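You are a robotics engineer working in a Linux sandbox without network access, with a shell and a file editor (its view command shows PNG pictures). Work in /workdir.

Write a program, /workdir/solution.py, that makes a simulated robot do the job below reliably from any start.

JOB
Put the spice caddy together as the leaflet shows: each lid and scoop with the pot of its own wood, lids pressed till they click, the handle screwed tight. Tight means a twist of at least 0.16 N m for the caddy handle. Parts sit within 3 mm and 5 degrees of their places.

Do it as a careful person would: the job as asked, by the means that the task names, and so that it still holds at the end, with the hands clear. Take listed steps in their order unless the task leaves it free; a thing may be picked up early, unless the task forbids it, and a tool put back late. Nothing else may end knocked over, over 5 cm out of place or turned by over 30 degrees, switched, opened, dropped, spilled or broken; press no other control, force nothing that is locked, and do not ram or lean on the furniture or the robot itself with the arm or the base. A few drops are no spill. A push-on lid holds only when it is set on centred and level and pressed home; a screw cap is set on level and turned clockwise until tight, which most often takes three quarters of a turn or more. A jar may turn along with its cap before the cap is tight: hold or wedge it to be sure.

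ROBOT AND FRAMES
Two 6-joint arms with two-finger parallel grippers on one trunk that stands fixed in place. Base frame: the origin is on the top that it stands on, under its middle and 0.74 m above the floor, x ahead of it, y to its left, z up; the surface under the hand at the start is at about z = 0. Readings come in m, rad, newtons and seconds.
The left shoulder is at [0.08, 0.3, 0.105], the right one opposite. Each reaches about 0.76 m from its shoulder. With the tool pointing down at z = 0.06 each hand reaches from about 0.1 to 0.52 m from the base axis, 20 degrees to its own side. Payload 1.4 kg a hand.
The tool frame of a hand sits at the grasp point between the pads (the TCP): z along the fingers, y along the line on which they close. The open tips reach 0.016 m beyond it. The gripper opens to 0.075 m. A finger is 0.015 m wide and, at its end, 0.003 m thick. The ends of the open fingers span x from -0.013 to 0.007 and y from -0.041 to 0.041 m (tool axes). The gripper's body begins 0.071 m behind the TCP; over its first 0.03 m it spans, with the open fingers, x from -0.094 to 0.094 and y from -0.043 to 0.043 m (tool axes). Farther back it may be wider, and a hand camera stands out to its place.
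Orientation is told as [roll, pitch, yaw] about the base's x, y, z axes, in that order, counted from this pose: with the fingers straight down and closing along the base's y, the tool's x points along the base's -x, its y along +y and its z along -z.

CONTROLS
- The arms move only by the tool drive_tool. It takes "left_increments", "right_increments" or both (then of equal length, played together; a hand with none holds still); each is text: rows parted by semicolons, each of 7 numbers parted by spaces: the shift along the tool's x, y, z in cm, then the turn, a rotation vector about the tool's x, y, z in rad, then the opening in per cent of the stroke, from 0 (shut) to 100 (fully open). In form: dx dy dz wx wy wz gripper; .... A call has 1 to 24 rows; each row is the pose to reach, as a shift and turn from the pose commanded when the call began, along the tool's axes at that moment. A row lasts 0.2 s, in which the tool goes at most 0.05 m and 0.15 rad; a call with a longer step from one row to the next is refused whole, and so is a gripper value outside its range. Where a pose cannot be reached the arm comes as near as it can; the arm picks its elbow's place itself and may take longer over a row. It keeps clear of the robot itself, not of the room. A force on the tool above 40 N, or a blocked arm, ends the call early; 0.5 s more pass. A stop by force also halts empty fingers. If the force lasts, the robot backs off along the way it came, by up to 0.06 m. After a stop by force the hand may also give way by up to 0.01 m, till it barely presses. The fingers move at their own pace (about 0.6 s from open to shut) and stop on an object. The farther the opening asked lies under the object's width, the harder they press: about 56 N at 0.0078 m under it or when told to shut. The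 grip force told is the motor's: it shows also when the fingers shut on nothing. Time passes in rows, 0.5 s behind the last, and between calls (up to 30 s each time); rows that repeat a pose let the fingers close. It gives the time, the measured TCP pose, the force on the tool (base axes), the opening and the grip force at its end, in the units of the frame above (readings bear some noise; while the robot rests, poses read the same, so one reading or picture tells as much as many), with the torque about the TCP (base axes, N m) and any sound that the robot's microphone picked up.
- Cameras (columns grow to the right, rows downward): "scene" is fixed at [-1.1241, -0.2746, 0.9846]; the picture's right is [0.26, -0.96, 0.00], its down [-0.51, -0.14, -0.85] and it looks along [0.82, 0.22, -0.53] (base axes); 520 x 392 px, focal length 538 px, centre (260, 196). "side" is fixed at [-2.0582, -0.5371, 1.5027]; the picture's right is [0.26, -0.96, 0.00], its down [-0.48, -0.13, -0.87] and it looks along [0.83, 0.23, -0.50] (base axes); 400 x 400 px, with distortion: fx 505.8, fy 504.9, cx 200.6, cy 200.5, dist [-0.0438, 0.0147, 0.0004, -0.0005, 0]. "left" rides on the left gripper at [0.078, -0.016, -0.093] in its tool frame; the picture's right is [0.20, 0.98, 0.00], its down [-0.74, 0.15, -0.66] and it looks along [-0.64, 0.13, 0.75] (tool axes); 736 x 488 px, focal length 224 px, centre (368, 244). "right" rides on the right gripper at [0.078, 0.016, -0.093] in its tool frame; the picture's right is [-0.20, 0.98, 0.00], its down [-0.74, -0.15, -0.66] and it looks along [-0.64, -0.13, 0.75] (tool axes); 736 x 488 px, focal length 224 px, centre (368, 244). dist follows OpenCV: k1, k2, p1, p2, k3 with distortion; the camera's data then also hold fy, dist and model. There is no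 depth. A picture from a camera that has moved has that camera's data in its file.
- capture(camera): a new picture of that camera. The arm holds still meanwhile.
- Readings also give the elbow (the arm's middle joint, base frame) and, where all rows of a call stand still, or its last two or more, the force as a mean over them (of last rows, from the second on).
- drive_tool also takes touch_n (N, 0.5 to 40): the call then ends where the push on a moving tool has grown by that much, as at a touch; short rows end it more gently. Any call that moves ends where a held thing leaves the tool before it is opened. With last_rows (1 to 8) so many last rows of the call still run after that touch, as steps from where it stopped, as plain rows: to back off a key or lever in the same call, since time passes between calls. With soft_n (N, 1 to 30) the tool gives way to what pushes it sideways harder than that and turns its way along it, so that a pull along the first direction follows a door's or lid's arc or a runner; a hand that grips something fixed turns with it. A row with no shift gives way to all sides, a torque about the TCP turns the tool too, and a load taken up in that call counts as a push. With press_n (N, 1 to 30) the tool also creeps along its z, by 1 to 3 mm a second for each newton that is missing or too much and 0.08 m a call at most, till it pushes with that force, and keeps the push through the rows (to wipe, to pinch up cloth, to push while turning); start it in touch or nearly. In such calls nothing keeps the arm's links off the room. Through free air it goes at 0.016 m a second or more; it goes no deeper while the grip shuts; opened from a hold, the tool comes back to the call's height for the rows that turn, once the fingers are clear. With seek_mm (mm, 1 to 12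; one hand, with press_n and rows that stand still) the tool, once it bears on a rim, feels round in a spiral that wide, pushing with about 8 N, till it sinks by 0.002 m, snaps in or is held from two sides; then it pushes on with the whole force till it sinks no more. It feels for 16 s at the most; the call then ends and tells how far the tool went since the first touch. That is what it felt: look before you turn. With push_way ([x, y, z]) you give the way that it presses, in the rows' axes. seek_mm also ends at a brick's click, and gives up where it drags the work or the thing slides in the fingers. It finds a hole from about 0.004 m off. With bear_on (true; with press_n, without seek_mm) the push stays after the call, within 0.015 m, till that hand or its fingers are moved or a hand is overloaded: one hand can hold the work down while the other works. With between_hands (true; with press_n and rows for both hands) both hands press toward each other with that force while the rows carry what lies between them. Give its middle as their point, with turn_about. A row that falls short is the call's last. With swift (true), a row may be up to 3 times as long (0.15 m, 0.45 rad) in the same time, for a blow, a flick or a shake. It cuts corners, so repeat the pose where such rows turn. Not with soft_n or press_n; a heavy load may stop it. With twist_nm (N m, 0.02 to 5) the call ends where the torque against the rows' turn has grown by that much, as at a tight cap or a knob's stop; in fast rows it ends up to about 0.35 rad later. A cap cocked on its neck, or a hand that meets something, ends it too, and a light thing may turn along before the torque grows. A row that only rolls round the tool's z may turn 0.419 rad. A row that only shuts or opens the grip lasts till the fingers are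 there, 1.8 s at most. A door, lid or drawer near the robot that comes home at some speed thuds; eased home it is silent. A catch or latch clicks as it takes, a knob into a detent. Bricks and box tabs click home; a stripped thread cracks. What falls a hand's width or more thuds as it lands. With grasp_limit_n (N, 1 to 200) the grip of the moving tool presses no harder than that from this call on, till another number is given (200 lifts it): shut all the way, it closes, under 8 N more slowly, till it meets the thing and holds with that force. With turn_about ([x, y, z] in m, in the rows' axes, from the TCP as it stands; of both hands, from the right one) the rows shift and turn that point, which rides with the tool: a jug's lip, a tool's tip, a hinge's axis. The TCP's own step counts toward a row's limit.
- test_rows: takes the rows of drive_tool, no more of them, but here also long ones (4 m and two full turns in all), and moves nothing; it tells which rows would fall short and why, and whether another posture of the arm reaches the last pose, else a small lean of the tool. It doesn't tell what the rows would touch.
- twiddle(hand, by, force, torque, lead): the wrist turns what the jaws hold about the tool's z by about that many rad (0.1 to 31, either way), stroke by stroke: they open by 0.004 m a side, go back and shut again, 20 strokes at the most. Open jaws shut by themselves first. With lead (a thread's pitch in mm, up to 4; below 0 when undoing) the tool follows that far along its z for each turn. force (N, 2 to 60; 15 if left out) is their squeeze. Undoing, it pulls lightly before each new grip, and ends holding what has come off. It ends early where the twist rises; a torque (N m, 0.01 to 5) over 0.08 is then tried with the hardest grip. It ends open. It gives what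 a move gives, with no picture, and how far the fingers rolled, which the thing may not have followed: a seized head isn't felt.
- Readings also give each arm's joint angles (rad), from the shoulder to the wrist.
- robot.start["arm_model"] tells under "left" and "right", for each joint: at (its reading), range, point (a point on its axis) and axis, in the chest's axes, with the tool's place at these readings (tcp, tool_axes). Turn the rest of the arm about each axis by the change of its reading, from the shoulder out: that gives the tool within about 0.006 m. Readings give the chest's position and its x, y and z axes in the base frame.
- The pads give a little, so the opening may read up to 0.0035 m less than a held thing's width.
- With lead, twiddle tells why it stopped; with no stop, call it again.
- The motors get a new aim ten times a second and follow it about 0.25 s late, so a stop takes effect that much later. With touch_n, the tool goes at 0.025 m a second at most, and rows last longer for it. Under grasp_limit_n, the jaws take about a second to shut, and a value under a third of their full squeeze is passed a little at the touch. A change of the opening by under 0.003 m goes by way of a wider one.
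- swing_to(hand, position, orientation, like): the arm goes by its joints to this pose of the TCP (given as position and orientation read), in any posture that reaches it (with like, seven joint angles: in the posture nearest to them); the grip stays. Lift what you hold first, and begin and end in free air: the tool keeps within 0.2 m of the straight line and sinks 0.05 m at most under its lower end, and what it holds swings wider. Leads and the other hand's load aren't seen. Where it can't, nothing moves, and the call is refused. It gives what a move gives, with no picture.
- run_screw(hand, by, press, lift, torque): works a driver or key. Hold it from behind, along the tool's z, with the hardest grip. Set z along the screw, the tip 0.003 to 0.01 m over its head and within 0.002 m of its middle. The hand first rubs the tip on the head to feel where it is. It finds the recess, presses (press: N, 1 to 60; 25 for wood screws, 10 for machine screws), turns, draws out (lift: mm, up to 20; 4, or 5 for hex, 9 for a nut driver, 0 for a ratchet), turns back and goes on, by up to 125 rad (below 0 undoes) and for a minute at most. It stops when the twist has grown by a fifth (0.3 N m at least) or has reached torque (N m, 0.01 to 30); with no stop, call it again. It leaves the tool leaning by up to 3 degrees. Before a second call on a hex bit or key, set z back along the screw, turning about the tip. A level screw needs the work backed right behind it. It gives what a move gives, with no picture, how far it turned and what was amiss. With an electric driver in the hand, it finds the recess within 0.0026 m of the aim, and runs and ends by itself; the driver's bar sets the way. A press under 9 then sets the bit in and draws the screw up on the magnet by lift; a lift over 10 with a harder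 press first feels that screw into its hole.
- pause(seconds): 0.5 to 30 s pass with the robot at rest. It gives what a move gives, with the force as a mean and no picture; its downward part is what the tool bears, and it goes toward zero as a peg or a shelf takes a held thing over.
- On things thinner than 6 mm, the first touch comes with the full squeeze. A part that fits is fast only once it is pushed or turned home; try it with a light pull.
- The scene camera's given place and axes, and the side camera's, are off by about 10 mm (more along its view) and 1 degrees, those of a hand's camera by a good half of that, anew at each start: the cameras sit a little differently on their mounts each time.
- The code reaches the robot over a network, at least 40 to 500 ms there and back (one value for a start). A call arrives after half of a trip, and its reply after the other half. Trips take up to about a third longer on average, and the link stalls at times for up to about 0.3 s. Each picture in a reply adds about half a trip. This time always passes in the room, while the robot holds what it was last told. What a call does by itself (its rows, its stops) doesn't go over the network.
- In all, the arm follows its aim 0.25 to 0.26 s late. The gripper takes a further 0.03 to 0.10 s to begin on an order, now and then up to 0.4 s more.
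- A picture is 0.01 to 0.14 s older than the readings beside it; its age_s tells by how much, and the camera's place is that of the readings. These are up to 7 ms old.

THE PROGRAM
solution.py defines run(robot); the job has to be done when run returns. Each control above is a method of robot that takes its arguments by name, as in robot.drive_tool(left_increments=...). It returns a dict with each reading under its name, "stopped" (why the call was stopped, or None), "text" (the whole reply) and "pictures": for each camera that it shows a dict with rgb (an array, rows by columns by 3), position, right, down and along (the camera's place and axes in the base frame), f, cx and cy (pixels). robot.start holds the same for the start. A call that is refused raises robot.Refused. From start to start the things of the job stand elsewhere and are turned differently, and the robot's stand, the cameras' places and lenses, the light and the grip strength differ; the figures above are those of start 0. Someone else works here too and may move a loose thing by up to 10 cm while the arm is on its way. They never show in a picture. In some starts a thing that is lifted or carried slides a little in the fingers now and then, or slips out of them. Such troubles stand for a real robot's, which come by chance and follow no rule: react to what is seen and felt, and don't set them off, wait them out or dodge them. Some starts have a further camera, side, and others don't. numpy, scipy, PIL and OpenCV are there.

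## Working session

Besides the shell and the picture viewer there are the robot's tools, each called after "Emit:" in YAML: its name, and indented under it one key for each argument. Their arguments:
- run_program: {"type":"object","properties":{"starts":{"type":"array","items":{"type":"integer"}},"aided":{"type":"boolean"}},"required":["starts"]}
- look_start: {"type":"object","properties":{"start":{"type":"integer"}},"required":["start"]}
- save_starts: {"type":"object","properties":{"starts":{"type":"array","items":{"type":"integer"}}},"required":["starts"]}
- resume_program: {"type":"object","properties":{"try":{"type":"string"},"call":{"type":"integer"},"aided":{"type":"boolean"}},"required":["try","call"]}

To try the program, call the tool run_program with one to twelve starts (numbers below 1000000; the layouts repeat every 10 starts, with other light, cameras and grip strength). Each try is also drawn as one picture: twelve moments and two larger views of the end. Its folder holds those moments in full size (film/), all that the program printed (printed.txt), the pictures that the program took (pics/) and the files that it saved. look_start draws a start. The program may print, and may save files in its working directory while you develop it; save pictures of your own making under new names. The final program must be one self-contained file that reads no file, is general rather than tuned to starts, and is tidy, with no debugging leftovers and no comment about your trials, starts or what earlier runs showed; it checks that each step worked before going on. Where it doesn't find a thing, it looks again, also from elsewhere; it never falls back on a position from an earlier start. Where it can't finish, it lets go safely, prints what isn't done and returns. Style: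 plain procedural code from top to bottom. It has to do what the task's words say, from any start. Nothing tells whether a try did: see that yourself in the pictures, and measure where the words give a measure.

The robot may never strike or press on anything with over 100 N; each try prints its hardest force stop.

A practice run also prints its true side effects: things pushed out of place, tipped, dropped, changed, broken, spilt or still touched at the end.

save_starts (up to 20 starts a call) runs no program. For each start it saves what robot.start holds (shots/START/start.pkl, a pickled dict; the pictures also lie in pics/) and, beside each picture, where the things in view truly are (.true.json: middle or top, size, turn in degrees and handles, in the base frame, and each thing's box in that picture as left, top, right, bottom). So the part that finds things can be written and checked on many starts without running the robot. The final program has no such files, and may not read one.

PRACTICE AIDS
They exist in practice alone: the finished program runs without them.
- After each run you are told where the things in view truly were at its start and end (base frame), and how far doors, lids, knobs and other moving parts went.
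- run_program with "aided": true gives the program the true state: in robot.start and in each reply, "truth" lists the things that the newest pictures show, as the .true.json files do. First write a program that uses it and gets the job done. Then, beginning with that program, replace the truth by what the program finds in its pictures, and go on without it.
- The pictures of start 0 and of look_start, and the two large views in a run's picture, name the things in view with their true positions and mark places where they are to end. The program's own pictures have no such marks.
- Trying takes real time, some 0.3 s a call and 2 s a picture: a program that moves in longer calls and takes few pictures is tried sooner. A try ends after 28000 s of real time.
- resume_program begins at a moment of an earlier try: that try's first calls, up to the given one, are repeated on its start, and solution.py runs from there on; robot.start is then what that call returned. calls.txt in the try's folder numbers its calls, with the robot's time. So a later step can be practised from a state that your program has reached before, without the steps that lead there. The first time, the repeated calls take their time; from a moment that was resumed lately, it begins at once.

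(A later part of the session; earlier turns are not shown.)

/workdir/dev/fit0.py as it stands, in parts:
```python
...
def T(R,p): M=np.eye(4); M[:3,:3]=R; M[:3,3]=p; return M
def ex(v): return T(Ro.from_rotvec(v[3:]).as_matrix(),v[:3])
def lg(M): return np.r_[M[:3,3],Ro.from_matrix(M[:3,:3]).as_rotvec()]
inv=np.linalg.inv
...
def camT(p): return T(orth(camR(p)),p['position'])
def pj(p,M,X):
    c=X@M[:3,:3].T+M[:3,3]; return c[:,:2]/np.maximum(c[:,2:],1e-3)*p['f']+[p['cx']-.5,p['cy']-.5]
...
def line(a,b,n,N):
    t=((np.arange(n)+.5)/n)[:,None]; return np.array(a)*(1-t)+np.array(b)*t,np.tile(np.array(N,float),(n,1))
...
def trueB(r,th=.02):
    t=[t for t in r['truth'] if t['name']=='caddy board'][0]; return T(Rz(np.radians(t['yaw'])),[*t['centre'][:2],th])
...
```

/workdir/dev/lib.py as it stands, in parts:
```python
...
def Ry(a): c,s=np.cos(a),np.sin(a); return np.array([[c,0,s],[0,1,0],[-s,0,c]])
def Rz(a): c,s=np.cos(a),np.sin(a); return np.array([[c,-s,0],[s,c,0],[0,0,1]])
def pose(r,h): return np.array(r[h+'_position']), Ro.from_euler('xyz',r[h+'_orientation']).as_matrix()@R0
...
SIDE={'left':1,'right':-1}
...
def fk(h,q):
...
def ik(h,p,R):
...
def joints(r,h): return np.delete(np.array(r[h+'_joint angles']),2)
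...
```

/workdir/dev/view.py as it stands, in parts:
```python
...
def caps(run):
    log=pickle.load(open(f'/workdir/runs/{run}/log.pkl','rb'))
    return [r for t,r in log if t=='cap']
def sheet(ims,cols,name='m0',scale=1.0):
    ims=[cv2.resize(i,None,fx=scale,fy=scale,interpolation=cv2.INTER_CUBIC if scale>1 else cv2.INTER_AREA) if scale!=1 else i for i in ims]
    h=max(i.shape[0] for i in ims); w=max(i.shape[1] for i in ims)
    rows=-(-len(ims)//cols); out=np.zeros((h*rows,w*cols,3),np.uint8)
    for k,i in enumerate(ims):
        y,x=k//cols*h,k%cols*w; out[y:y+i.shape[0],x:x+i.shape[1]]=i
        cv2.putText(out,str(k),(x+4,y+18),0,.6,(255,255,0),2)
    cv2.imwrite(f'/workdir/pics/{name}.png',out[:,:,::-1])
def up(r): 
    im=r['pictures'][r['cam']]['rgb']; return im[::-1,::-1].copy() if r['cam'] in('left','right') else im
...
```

View /workdir/pics/m0.png

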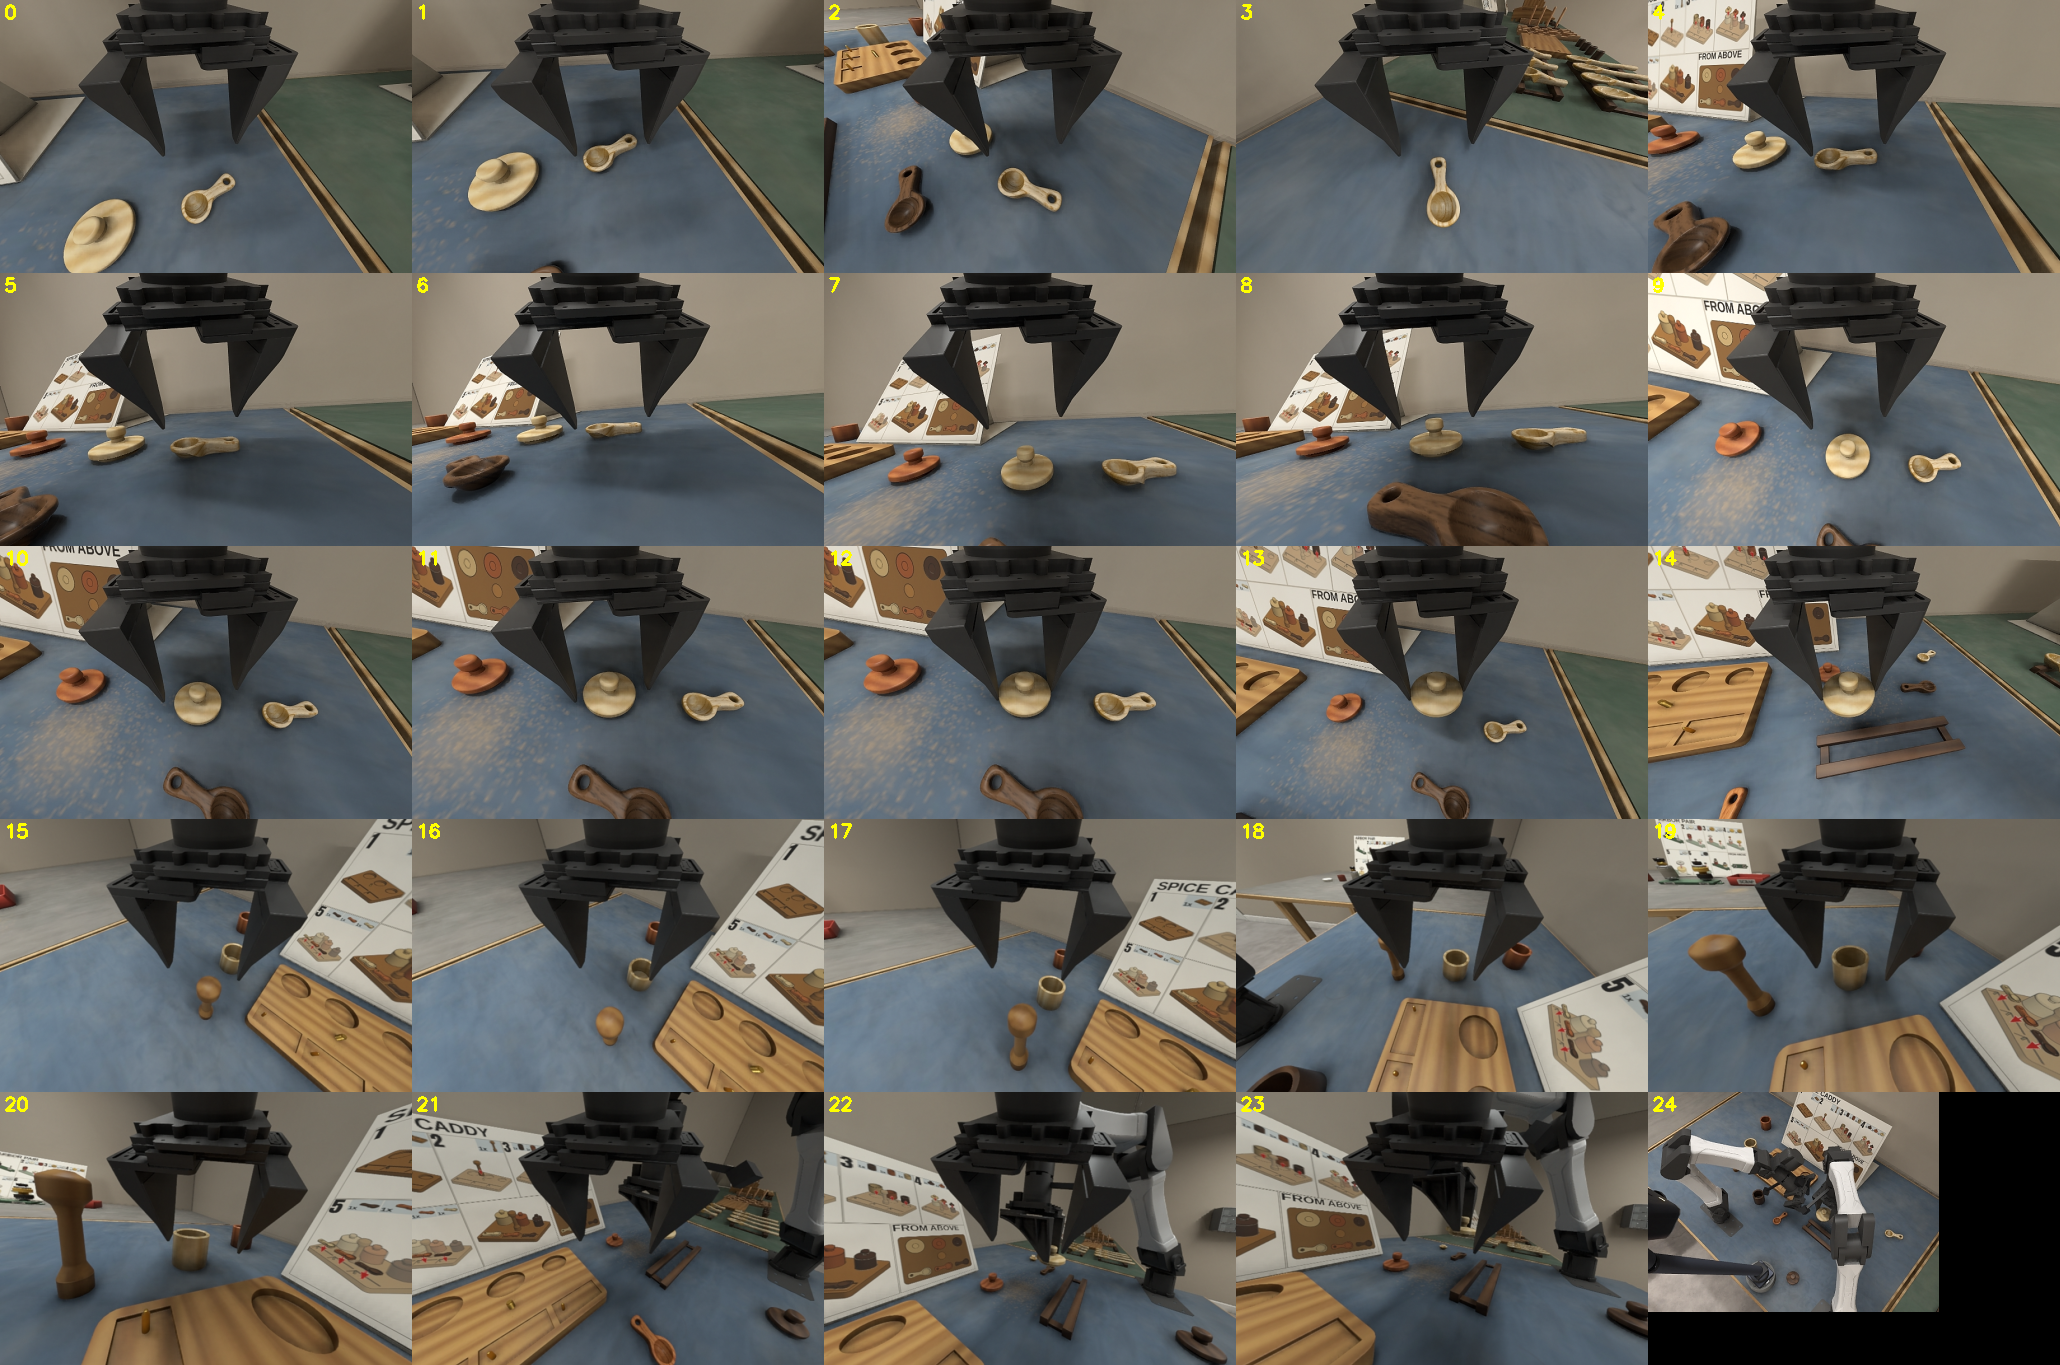

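View /workdir/pics/m1.png

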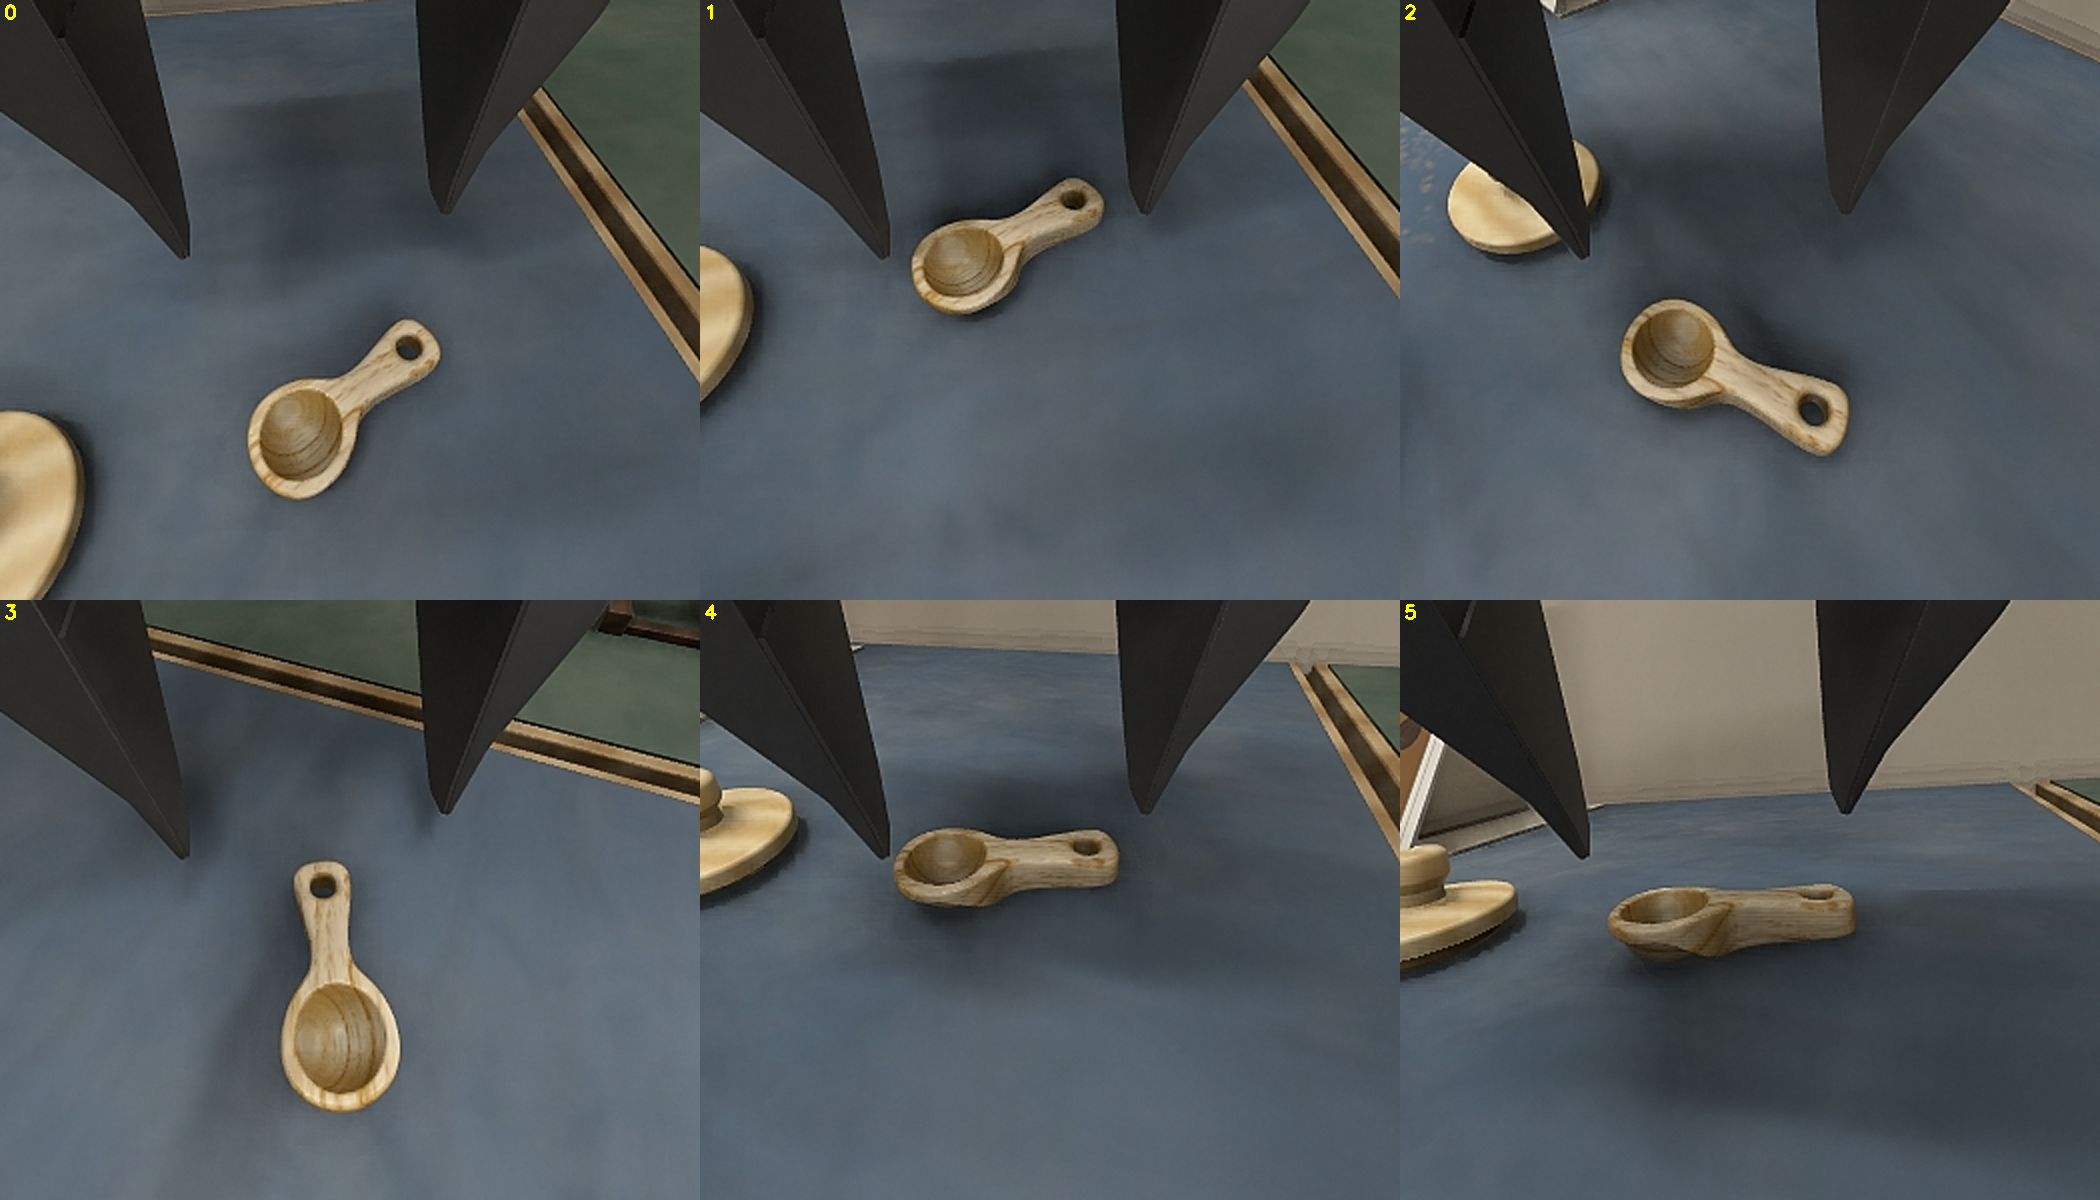

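```bash
cd /workdir/dev; cat > cal0.py <<'EOF'
from fit0 import *
c=[r for r in caps('004_start4') if r['tag']=='board']; P=[r['pictures']['left'] for r in c]
g,Ms=pickle.load(open('board0.pkl','rb'))
def toolT(st,h): p,R=pose(st,h); return T(R,p)
mounts=[lg(inv(toolT(r['state'],'left'))@camT(p)) for r,p in zip(c,P)]
print(np.mean(mounts,0),np.std(mounts,0))
Q=[ik('left',*pose(r['state'],'left')) for r in c]
print(np.array(Q)-[joints(r['state'],'left') for r in c])
mount=ex(np.mean(mounts,0))
def torq(h,q):
    p,R,pts=fk(h,q); s=SIDE[h]; A=Rz(-s*q[0]); y=A[:,1]
    ms=[(1.3,(pts[0]+pts[1])/2,1),(1.0,(pts[1]+pts[2])/2,2),(.45,(pts[2]+pts[3])/2,3),(.9,pts[3]+R@[0,0,.05],5)]
    B=A@Ry(q[1]+q[2]+q[3]-np.pi)
    ax=[None,y,y,y,B[:,0]*s,-R[:,2]*s]; o=[None,pts[0],pts[1],pts[2],pts[3],pts[3]]
    return np.array([0]+[sum(np.cross(x-o[j],[0,0,-9.81*m])@ax[j] for m,x,k in ms if k>=j) for j in range(1,6)])
def f(v,sag):
    o=[]
    for r,q,M in zip(c,Q,Ms):
        dq=v[:6]+(v[18:24]*torq('left',q) if sag else 0)
        p,R,_=fk('left',q+dq); B=trueB(r)
        B=B@ex(np.r_[v[12:14] if r['state']['time_s']<36 else v[14:16],0,0,0,v[16]])
        e=lg(inv(B)@T(R,p)@mount@ex(v[6:12])@M); o+=[e[:3]/.0005,e[3:]/.002]
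    return np.concatenate(o+[v[:6]/.04,v[6:9]/.005,v[9:12]/.01,v[12:16]/.0003,v[16:18]/.005,v[18:24]/.01])
for sag in (0,1):
    s=least_squares(f,np.zeros(24),args=(sag,),x_scale=.01); v=s.x
    print('dq',np.degrees(v[:6]),'mount',v[6:9]*1000,np.degrees(v[9:12]),'board',v[12:17]*1000,'sag',v[18:],s.cost)
    print((s.fun[:84].reshape(-1,6)*([.5]*3+[np.degrees(.002)]*3)).round(2))
print([torq('left',q) for q in Q[:3]])
EOF
python3 cal0.py
python3 -c "
from view import *
c=caps('005_start4')
sheet([up(c[20])[130:390,40:200],up(c[20])[200:360,290:420],up(c[8])[240:340,300:420],up(c[22])[250:330,370:480]],4,'m1',4.2)
sheet([up(c[8])[250:488,200:680],up(c[7])[270:430,280:680]],1,'m2',3)
"
```

```text
[ 0.0773 -0.016  -0.0941 -0.5986 -0.4869  1.3034] [0.0002 0.0001 0.0002 0.0009 0.0007 0.0006]
[[ 0.0008 -0.0013  0.001  -0.0009  0.0013 -0.0004]
 [ 0.0008 -0.0018  0.0022  0.0001  0.0012 -0.0002]
 [ 0.0003  0.0003 -0.0005  0.0006 -0.     -0.0006]
 [-0.0012 -0.0023 -0.0002  0.0009 -0.0019 -0.0012]
 [-0.     -0.0003 -0.002   0.0002  0.0003 -0.0007]
 [ 0.0011  0.0004  0.0002  0.0005 -0.0003  0.0007]
 [ 0.0013  0.0017 -0.0017  0.0004  0.0003  0.0012]
 [ 0.0004 -0.0007  0.0009 -0.0006  0.0015  0.0004]
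 [ 0.0007 -0.0001 -0.0015  0.0015 -0.0003 -0.0002]
 [ 0.0002  0.0011 -0.0027  0.0024  0.0003  0.0012]
 [-0.0002 -0.0006 -0.0015  0.0009  0.0001 -0.0002]
 [ 0.0009 -0.0001 -0.0001  0.0004  0.0004  0.0009]
 [-0.0009 -0.0003  0.0004 -0.0016  0.0014 -0.0007]
 [-0.0005  0.0016 -0.0022  0.0008 -0.0001 -0.0005]]
dq [-0.538   0.0785  0.4302 -0.5435 -2.1711 -3.1201] mount [-2.7377  4.7154 -7.7861] [-0.3222 -0.0492  0.3212] board [-0.2309  0.1572  0.147  -0.2024 -3.9473] sag [0. 0. 0. 0. 0. 0.] 66.66860421367532
[[ 0.27  0.25 -0.25  0.1   0.04 -0.14]
 [-0.54 -0.89  0.2  -0.12 -0.   -0.01]
 [ 0.73 -0.54  0.77 -0.11 -0.   -0.29]
 [ 0.97  0.32  0.64  0.1  -0.17 -0.25]
 [-0.97  0.94  0.33 -0.01 -0.2   0.12]
 [-0.84  1.03 -0.01  0.06 -0.09  0.15]
 [-0.26  0.01 -0.24 -0.12 -0.06  0.09]
 [-0.46  0.72 -0.59 -0.02  0.11  0.09]
 [ 0.45 -1.41 -0.19 -0.3  -0.12 -0.36]
 [ 0.61 -0.42  0.31 -0.07  0.01  0.07]
 [ 0.38 -0.77 -0.12 -0.1  -0.01  0.  ]
 [ 0.01 -0.52  0.4   0.04 -0.04 -0.01]
 [-0.8   0.68 -0.51  0.14  0.01  0.37]
 [ 0.2   0.47 -0.12 -0.   -0.2   0.13]]
dq [-0.5403 -0.0891  0.3137 -0.2569 -2.1794 -3.1304] mount [-2.6624  3.6858 -6.5696] [-0.3367 -0.0459  0.322 ] board [-0.238  -0.0404  0.14   -0.1349 -4.0434] sag [-0.      0.0003 -0.0006  0.0073  0.0064  0.    ] 59.20029435476163
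[[ 0.17  0.07 -0.22  0.07  0.04 -0.14]
 [-0.58 -0.78 -0.   -0.09 -0.01 -0.01]
 [ 0.71 -0.43  0.54 -0.07 -0.03 -0.29]
 [ 1.07  0.56  0.48  0.14 -0.21 -0.25]
 [-0.9   0.34  0.49 -0.07 -0.15  0.14]
 [-1.07  0.26  0.06 -0.04 -0.07  0.15]
 [-0.29  0.09 -0.33 -0.08 -0.05  0.09]
 [-0.46  0.95 -0.58  0.05  0.12  0.09]
 [ 0.7  -1.18 -0.27 -0.24 -0.07 -0.35]
 [ 0.64 -0.2   0.21 -0.   -0.    0.07]
 [ 0.43 -0.49 -0.15 -0.03 -0.02 -0.  ]
 [ 0.22 -0.24  0.36  0.1  -0.09 -0.01]
 [-0.84  0.69 -0.5   0.11  0.01  0.37]
 [-0.07 -0.13 -0.06 -0.1  -0.18  0.12]]
[array([ 0.    ,  7.4579,  4.745 ,  0.2311, -0.0059, -0.    ]), array([ 0.    ,  8.9734,  4.5596,  0.0139, -0.0037, -0.    ]), array([ 0.    ,  8.6425,  4.4805, -0.0173, -0.0014, -0.    ])]
```

View /workdir/pics/m1.png

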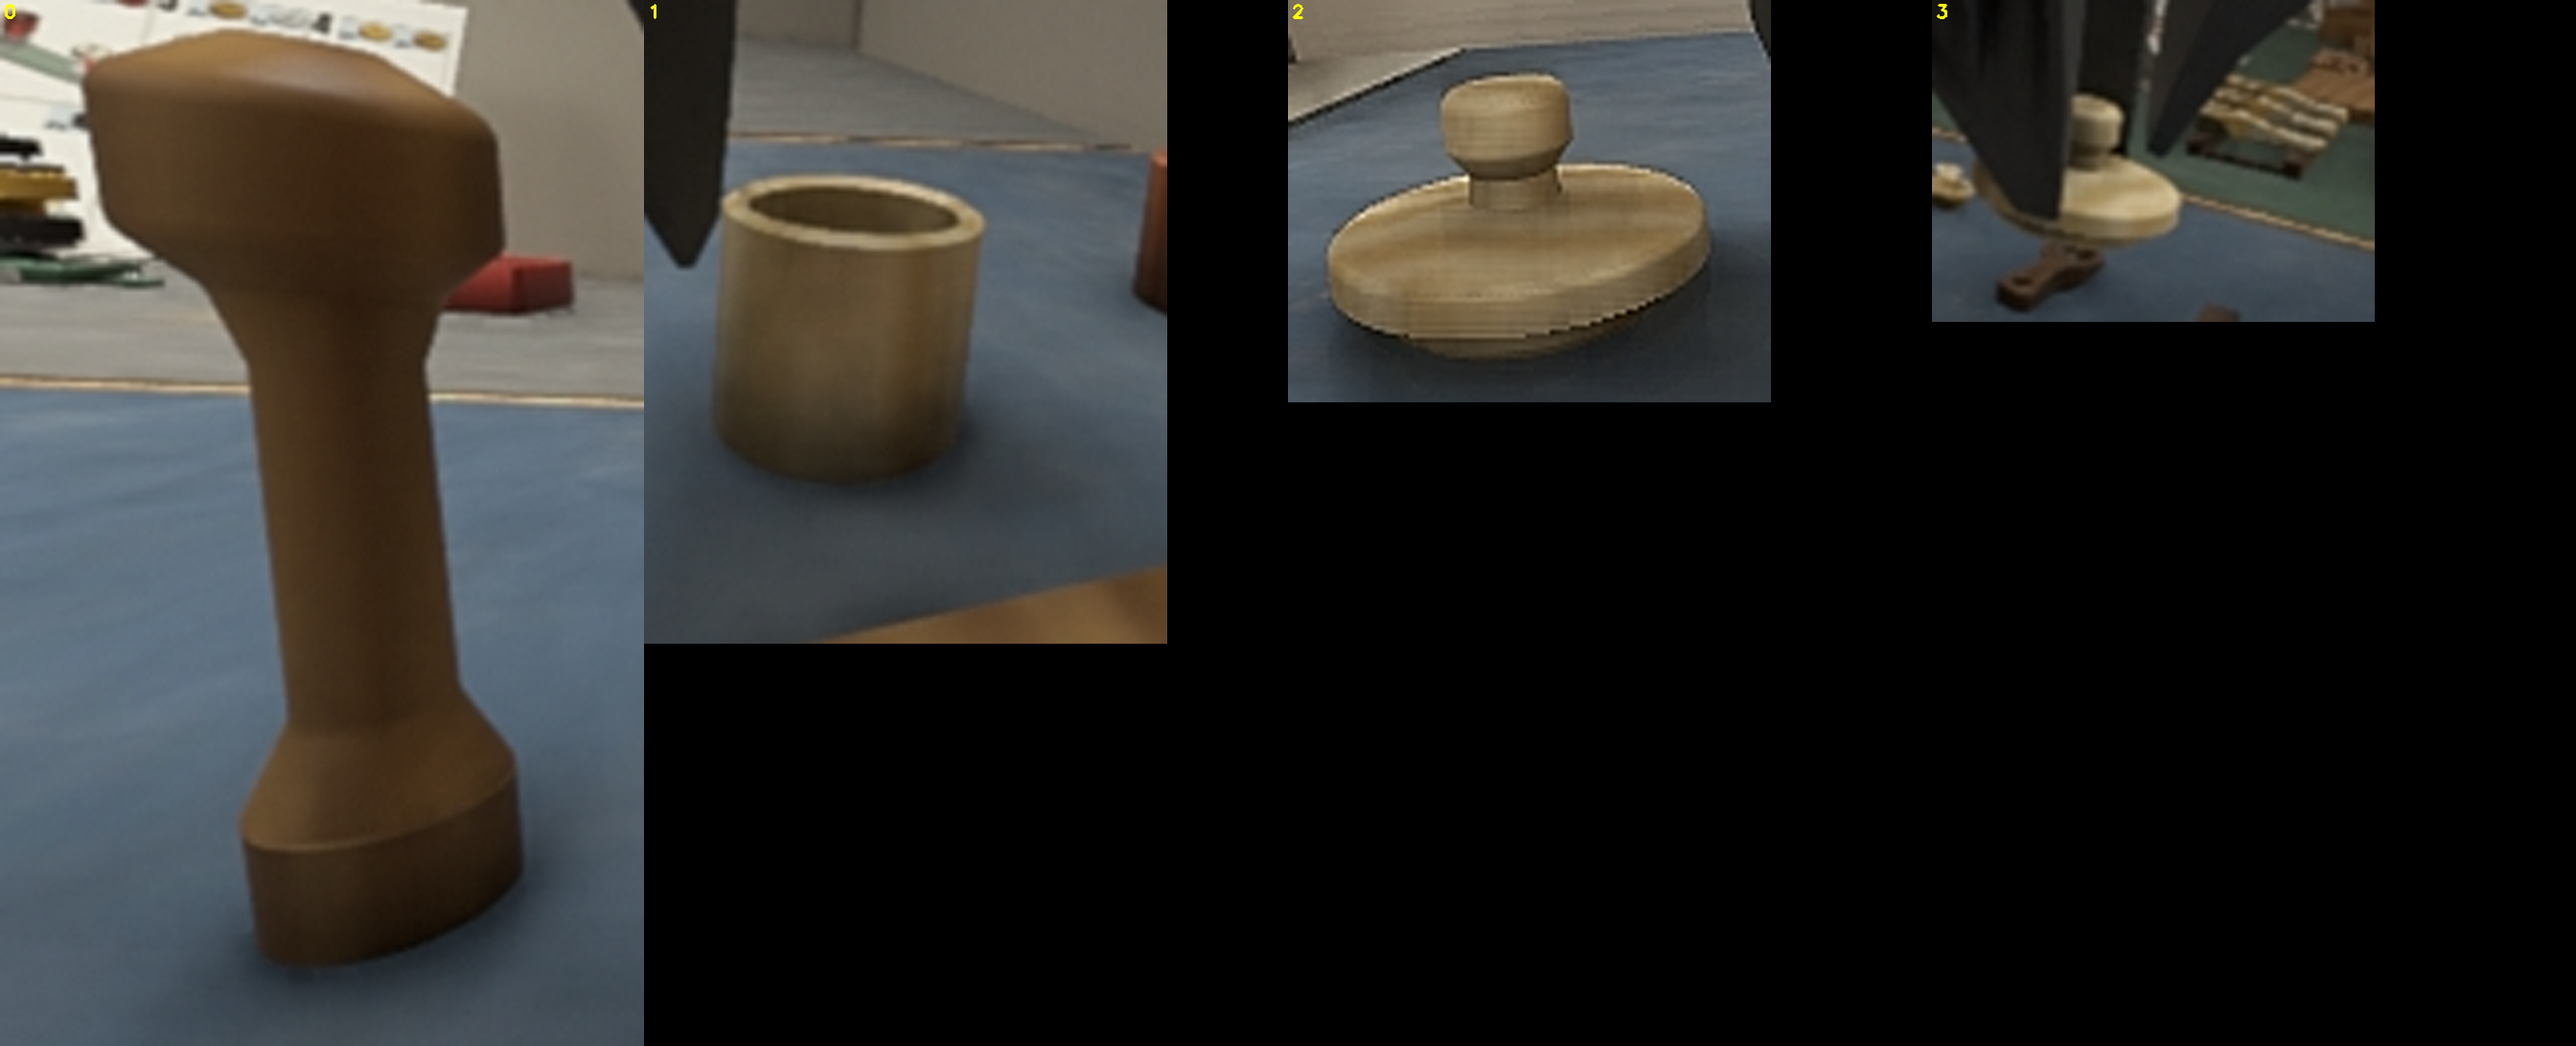

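View /workdir/pics/m2.png

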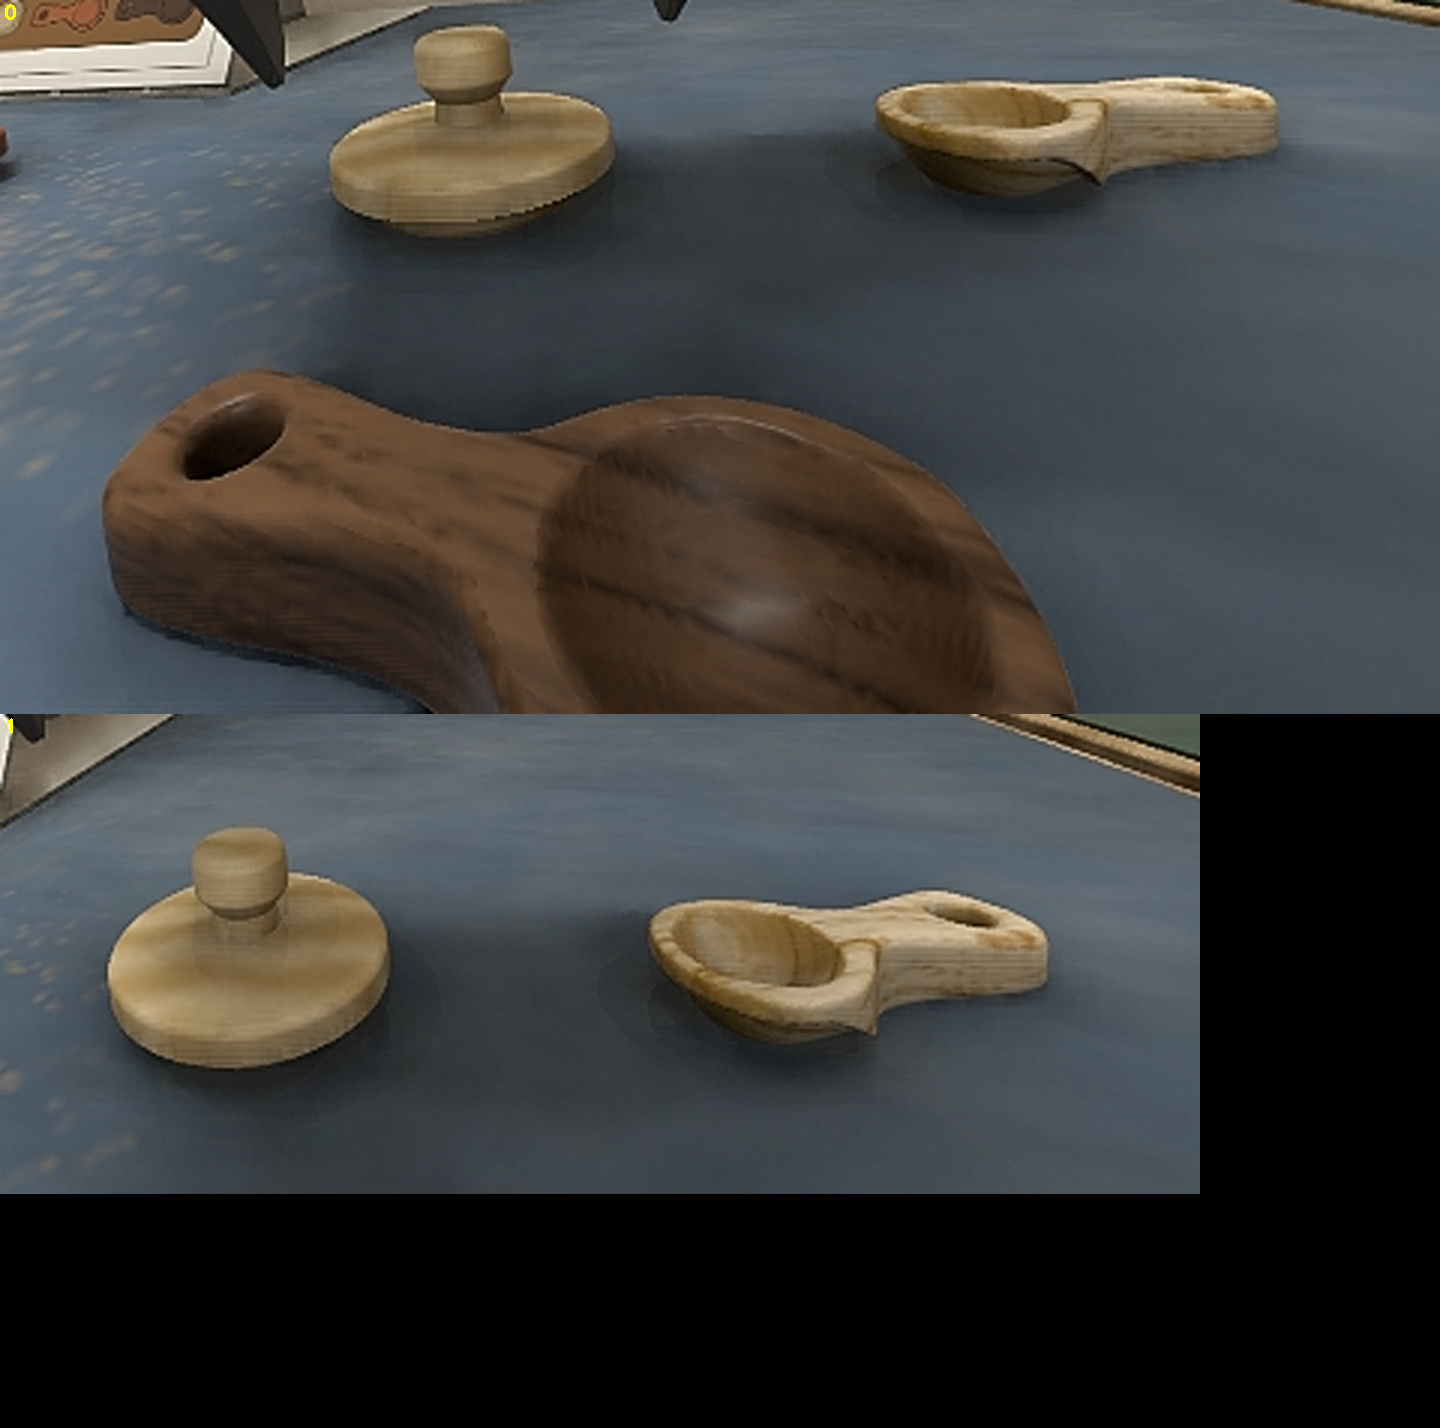

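```bash
cd /workdir/dev; cat >> view.py <<'EOF'
def zoom(im,x0,x1,y0,y1,s=4,gamma=1,step=10):
    "crop with pixel-index grid labels"
    c=(255*(im[y0:y1,x0:x1]/255.)**gamma).astype(np.uint8)
    c=cv2.resize(c,None,fx=s,fy=s,interpolation=cv2.INTER_CUBIC); o=c.copy()
    for x in range(-(-x0//step)*step,x1,step): cv2.line(o,(int((x-x0+.5)*s),0),(int((x-x0+.5)*s),9999),(0,255,0),1)
    for y in range(-(-y0//step)*step,y1,step): cv2.line(o,(0,int((y-y0+.5)*s)),(9999,int((y-y0+.5)*s)),(0,255,0),1)
    c=cv2.addWeighted(c,.85,o,.15,0)
    for x in range(-(-x0//step)*step,x1,step):
        if x%(2*step)==0: cv2.putText(c,str(x),(int((x-x0)*s)-10,c.shape[0]-4),0,.4,(255,255,0),1)
    for y in range(-(-y0//step)*step,y1,step):
        if y%(2*step)==0: cv2.putText(c,str(y),(2,int((y-y0)*s)+6),0,.4,(255,255,0),1)
    return c
EOF
python3 -c "
from view import *
log=pickle.load(open('../runs/003_start4/log.pkl','rb'))
print([ (r['right_opening'],r['left_opening']) for t,r in log if t[0]=='g'])
c=[r['pictures']['right']['rgb'] for t,r in log if t=='capr']
sheet([zoom(c[k],190,610,195,488,3.6,.55) for k in (0,3)],1)
"
```

```text
[(0.0751, 0.0749), (0.0559, 0.0559), (0.0383, 0.0382), (0.019, 0.0192), (0.0001, 0.0001)]
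```

View /workdir/pics/m0.png

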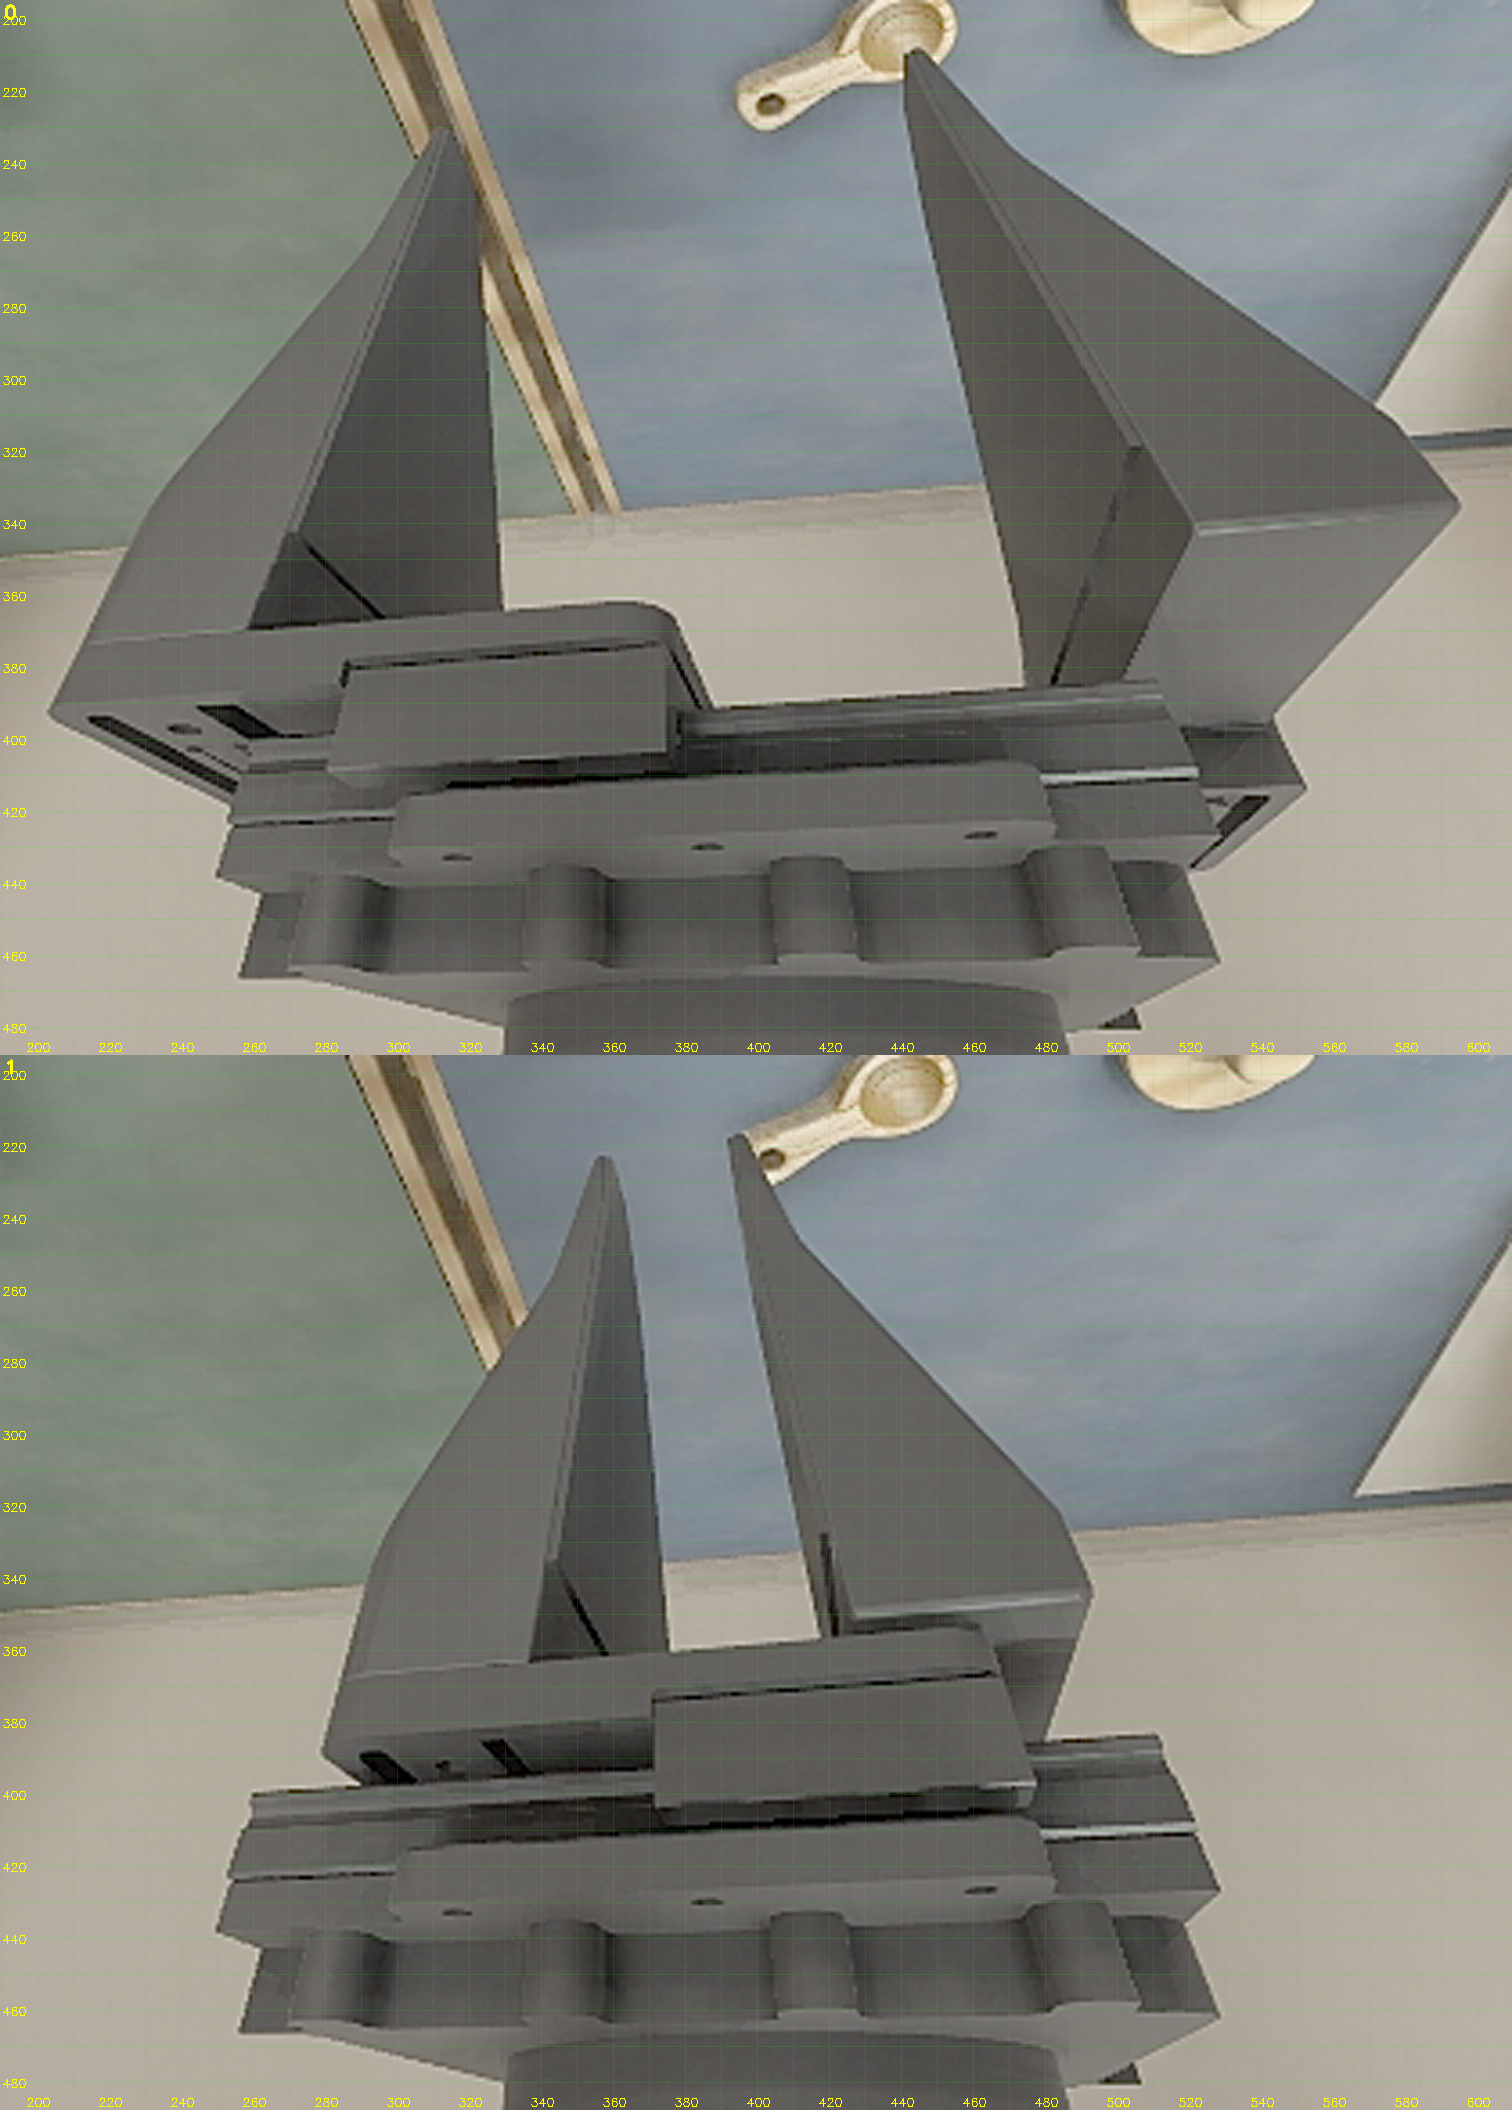

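```bash
cd /workdir/dev; cat > fing0.py <<'EOF'
from fit0 import *
log=pickle.load(open('../runs/003_start4/log.pkl','rb'))
def toolT(st,h): p,R=pose(st,h); return T(R,p)
MN={}
for h in SIDE:
    ms=[]
    for s in range(20):
        d=pickle.load(open(f'../shots/{s}/start.pkl','rb')); ms.append(lg(inv(toolT(d,h))@camT(d['pictures'][h])))
    print(h,np.mean(ms,0),np.std(ms,0)); MN[h]=ex(np.mean(ms,0)); print(MN[h])
pts=dict(tipo=(1,920,48,744,81),tipi=(1,905,52,728,84),knee=(1,1012,152,803,186),sh=(1,1394,420,1060,457),cor=(1,1460,506,1092,539),itop=(1,1197,533,855,563),pad=(1,1138,447,826,478),
 ltip=(-1,440,128,604,102),lknee=(-1,372,245,552,220),lsh=(-1,158,497,385,477),ltop=(-1,48,712,322,698),lpad=(-1,297,533,554,505),lrear=(-1,468,170,625,145))
p=dict(f=224.1,cx=368,cy=244); M=inv(MN['right'])
for k,(s,*u) in pts.items():
    u=np.array(u).reshape(2,2)/3.6+[189.5,194.5]
    r=least_squares(lambda X:(pj(p,M,X+np.array([[0,s*.03755,0],[0,s*.0095,0]]))-u).ravel(),np.zeros(3)); print(k,(r.x*1000).round(1),r.fun.round(1))
EOF
python3 fing0.py
```

```text
left [ 0.0774 -0.0161 -0.094  -0.5993 -0.488   1.3039] [0.0001 0.0002 0.0002 0.0011 0.0011 0.0011]
[[ 0.2028 -0.7386 -0.6429  0.0774]
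 [ 0.9792  0.153   0.1331 -0.0161]
 [ 0.     -0.6565  0.7543 -0.094 ]
 [ 0.      0.      0.      1.    ]]
right [ 0.0773  0.0158 -0.0937 -0.5152 -0.6323  1.6899] [0.0007 0.0005 0.0002 0.0017 0.0011 0.001 ]
[[-0.2029 -0.7385 -0.643   0.0773]
 [ 0.9792 -0.1532 -0.1329  0.0158]
 [-0.0003 -0.6566  0.7542 -0.0937]
 [ 0.      0.      0.      1.    ]]
tipo [ 1.1  7.7 15.8] [ 0.1  0.4 -0.1 -0.4]
tipi [ 1.7  5.1 14.6] [ 0.   0.3 -0.  -0.3]
knee [-0.4 13.3 -9.7] [ 0.   0.3 -0.1 -0.3]
sh [  2.3  30.4 -54.4] [ 0.   0.4 -0.  -0.4]
cor [  2.8  30.  -62.3] [ 0.  0. -0. -0.]
itop [  2.9  10.1 -62.6] [-0. -0.  0.  0.]
pad [  2.9   9.  -54.6] [-0.  -0.1  0.   0.1]
ltip [ 3.5  3.9 13. ] [ 0.   0.3 -0.  -0.3]
lknee [-0.3 -4.  -9. ] [ 0.   0.3 -0.  -0.3]
lsh [  0.8 -19.7 -47.7] [ 0.1  0.7 -0.1 -0.7]
ltop [  1.7 -19.8 -69.5] [ 0.1  0.9 -0.1 -0.8]
lpad [  2.4   0.9 -54.2] [-0.  -0.2  0.   0.2]
lrear [-6.3  5.3 13.2] [ 0.   0.1 -0.  -0.1]
```

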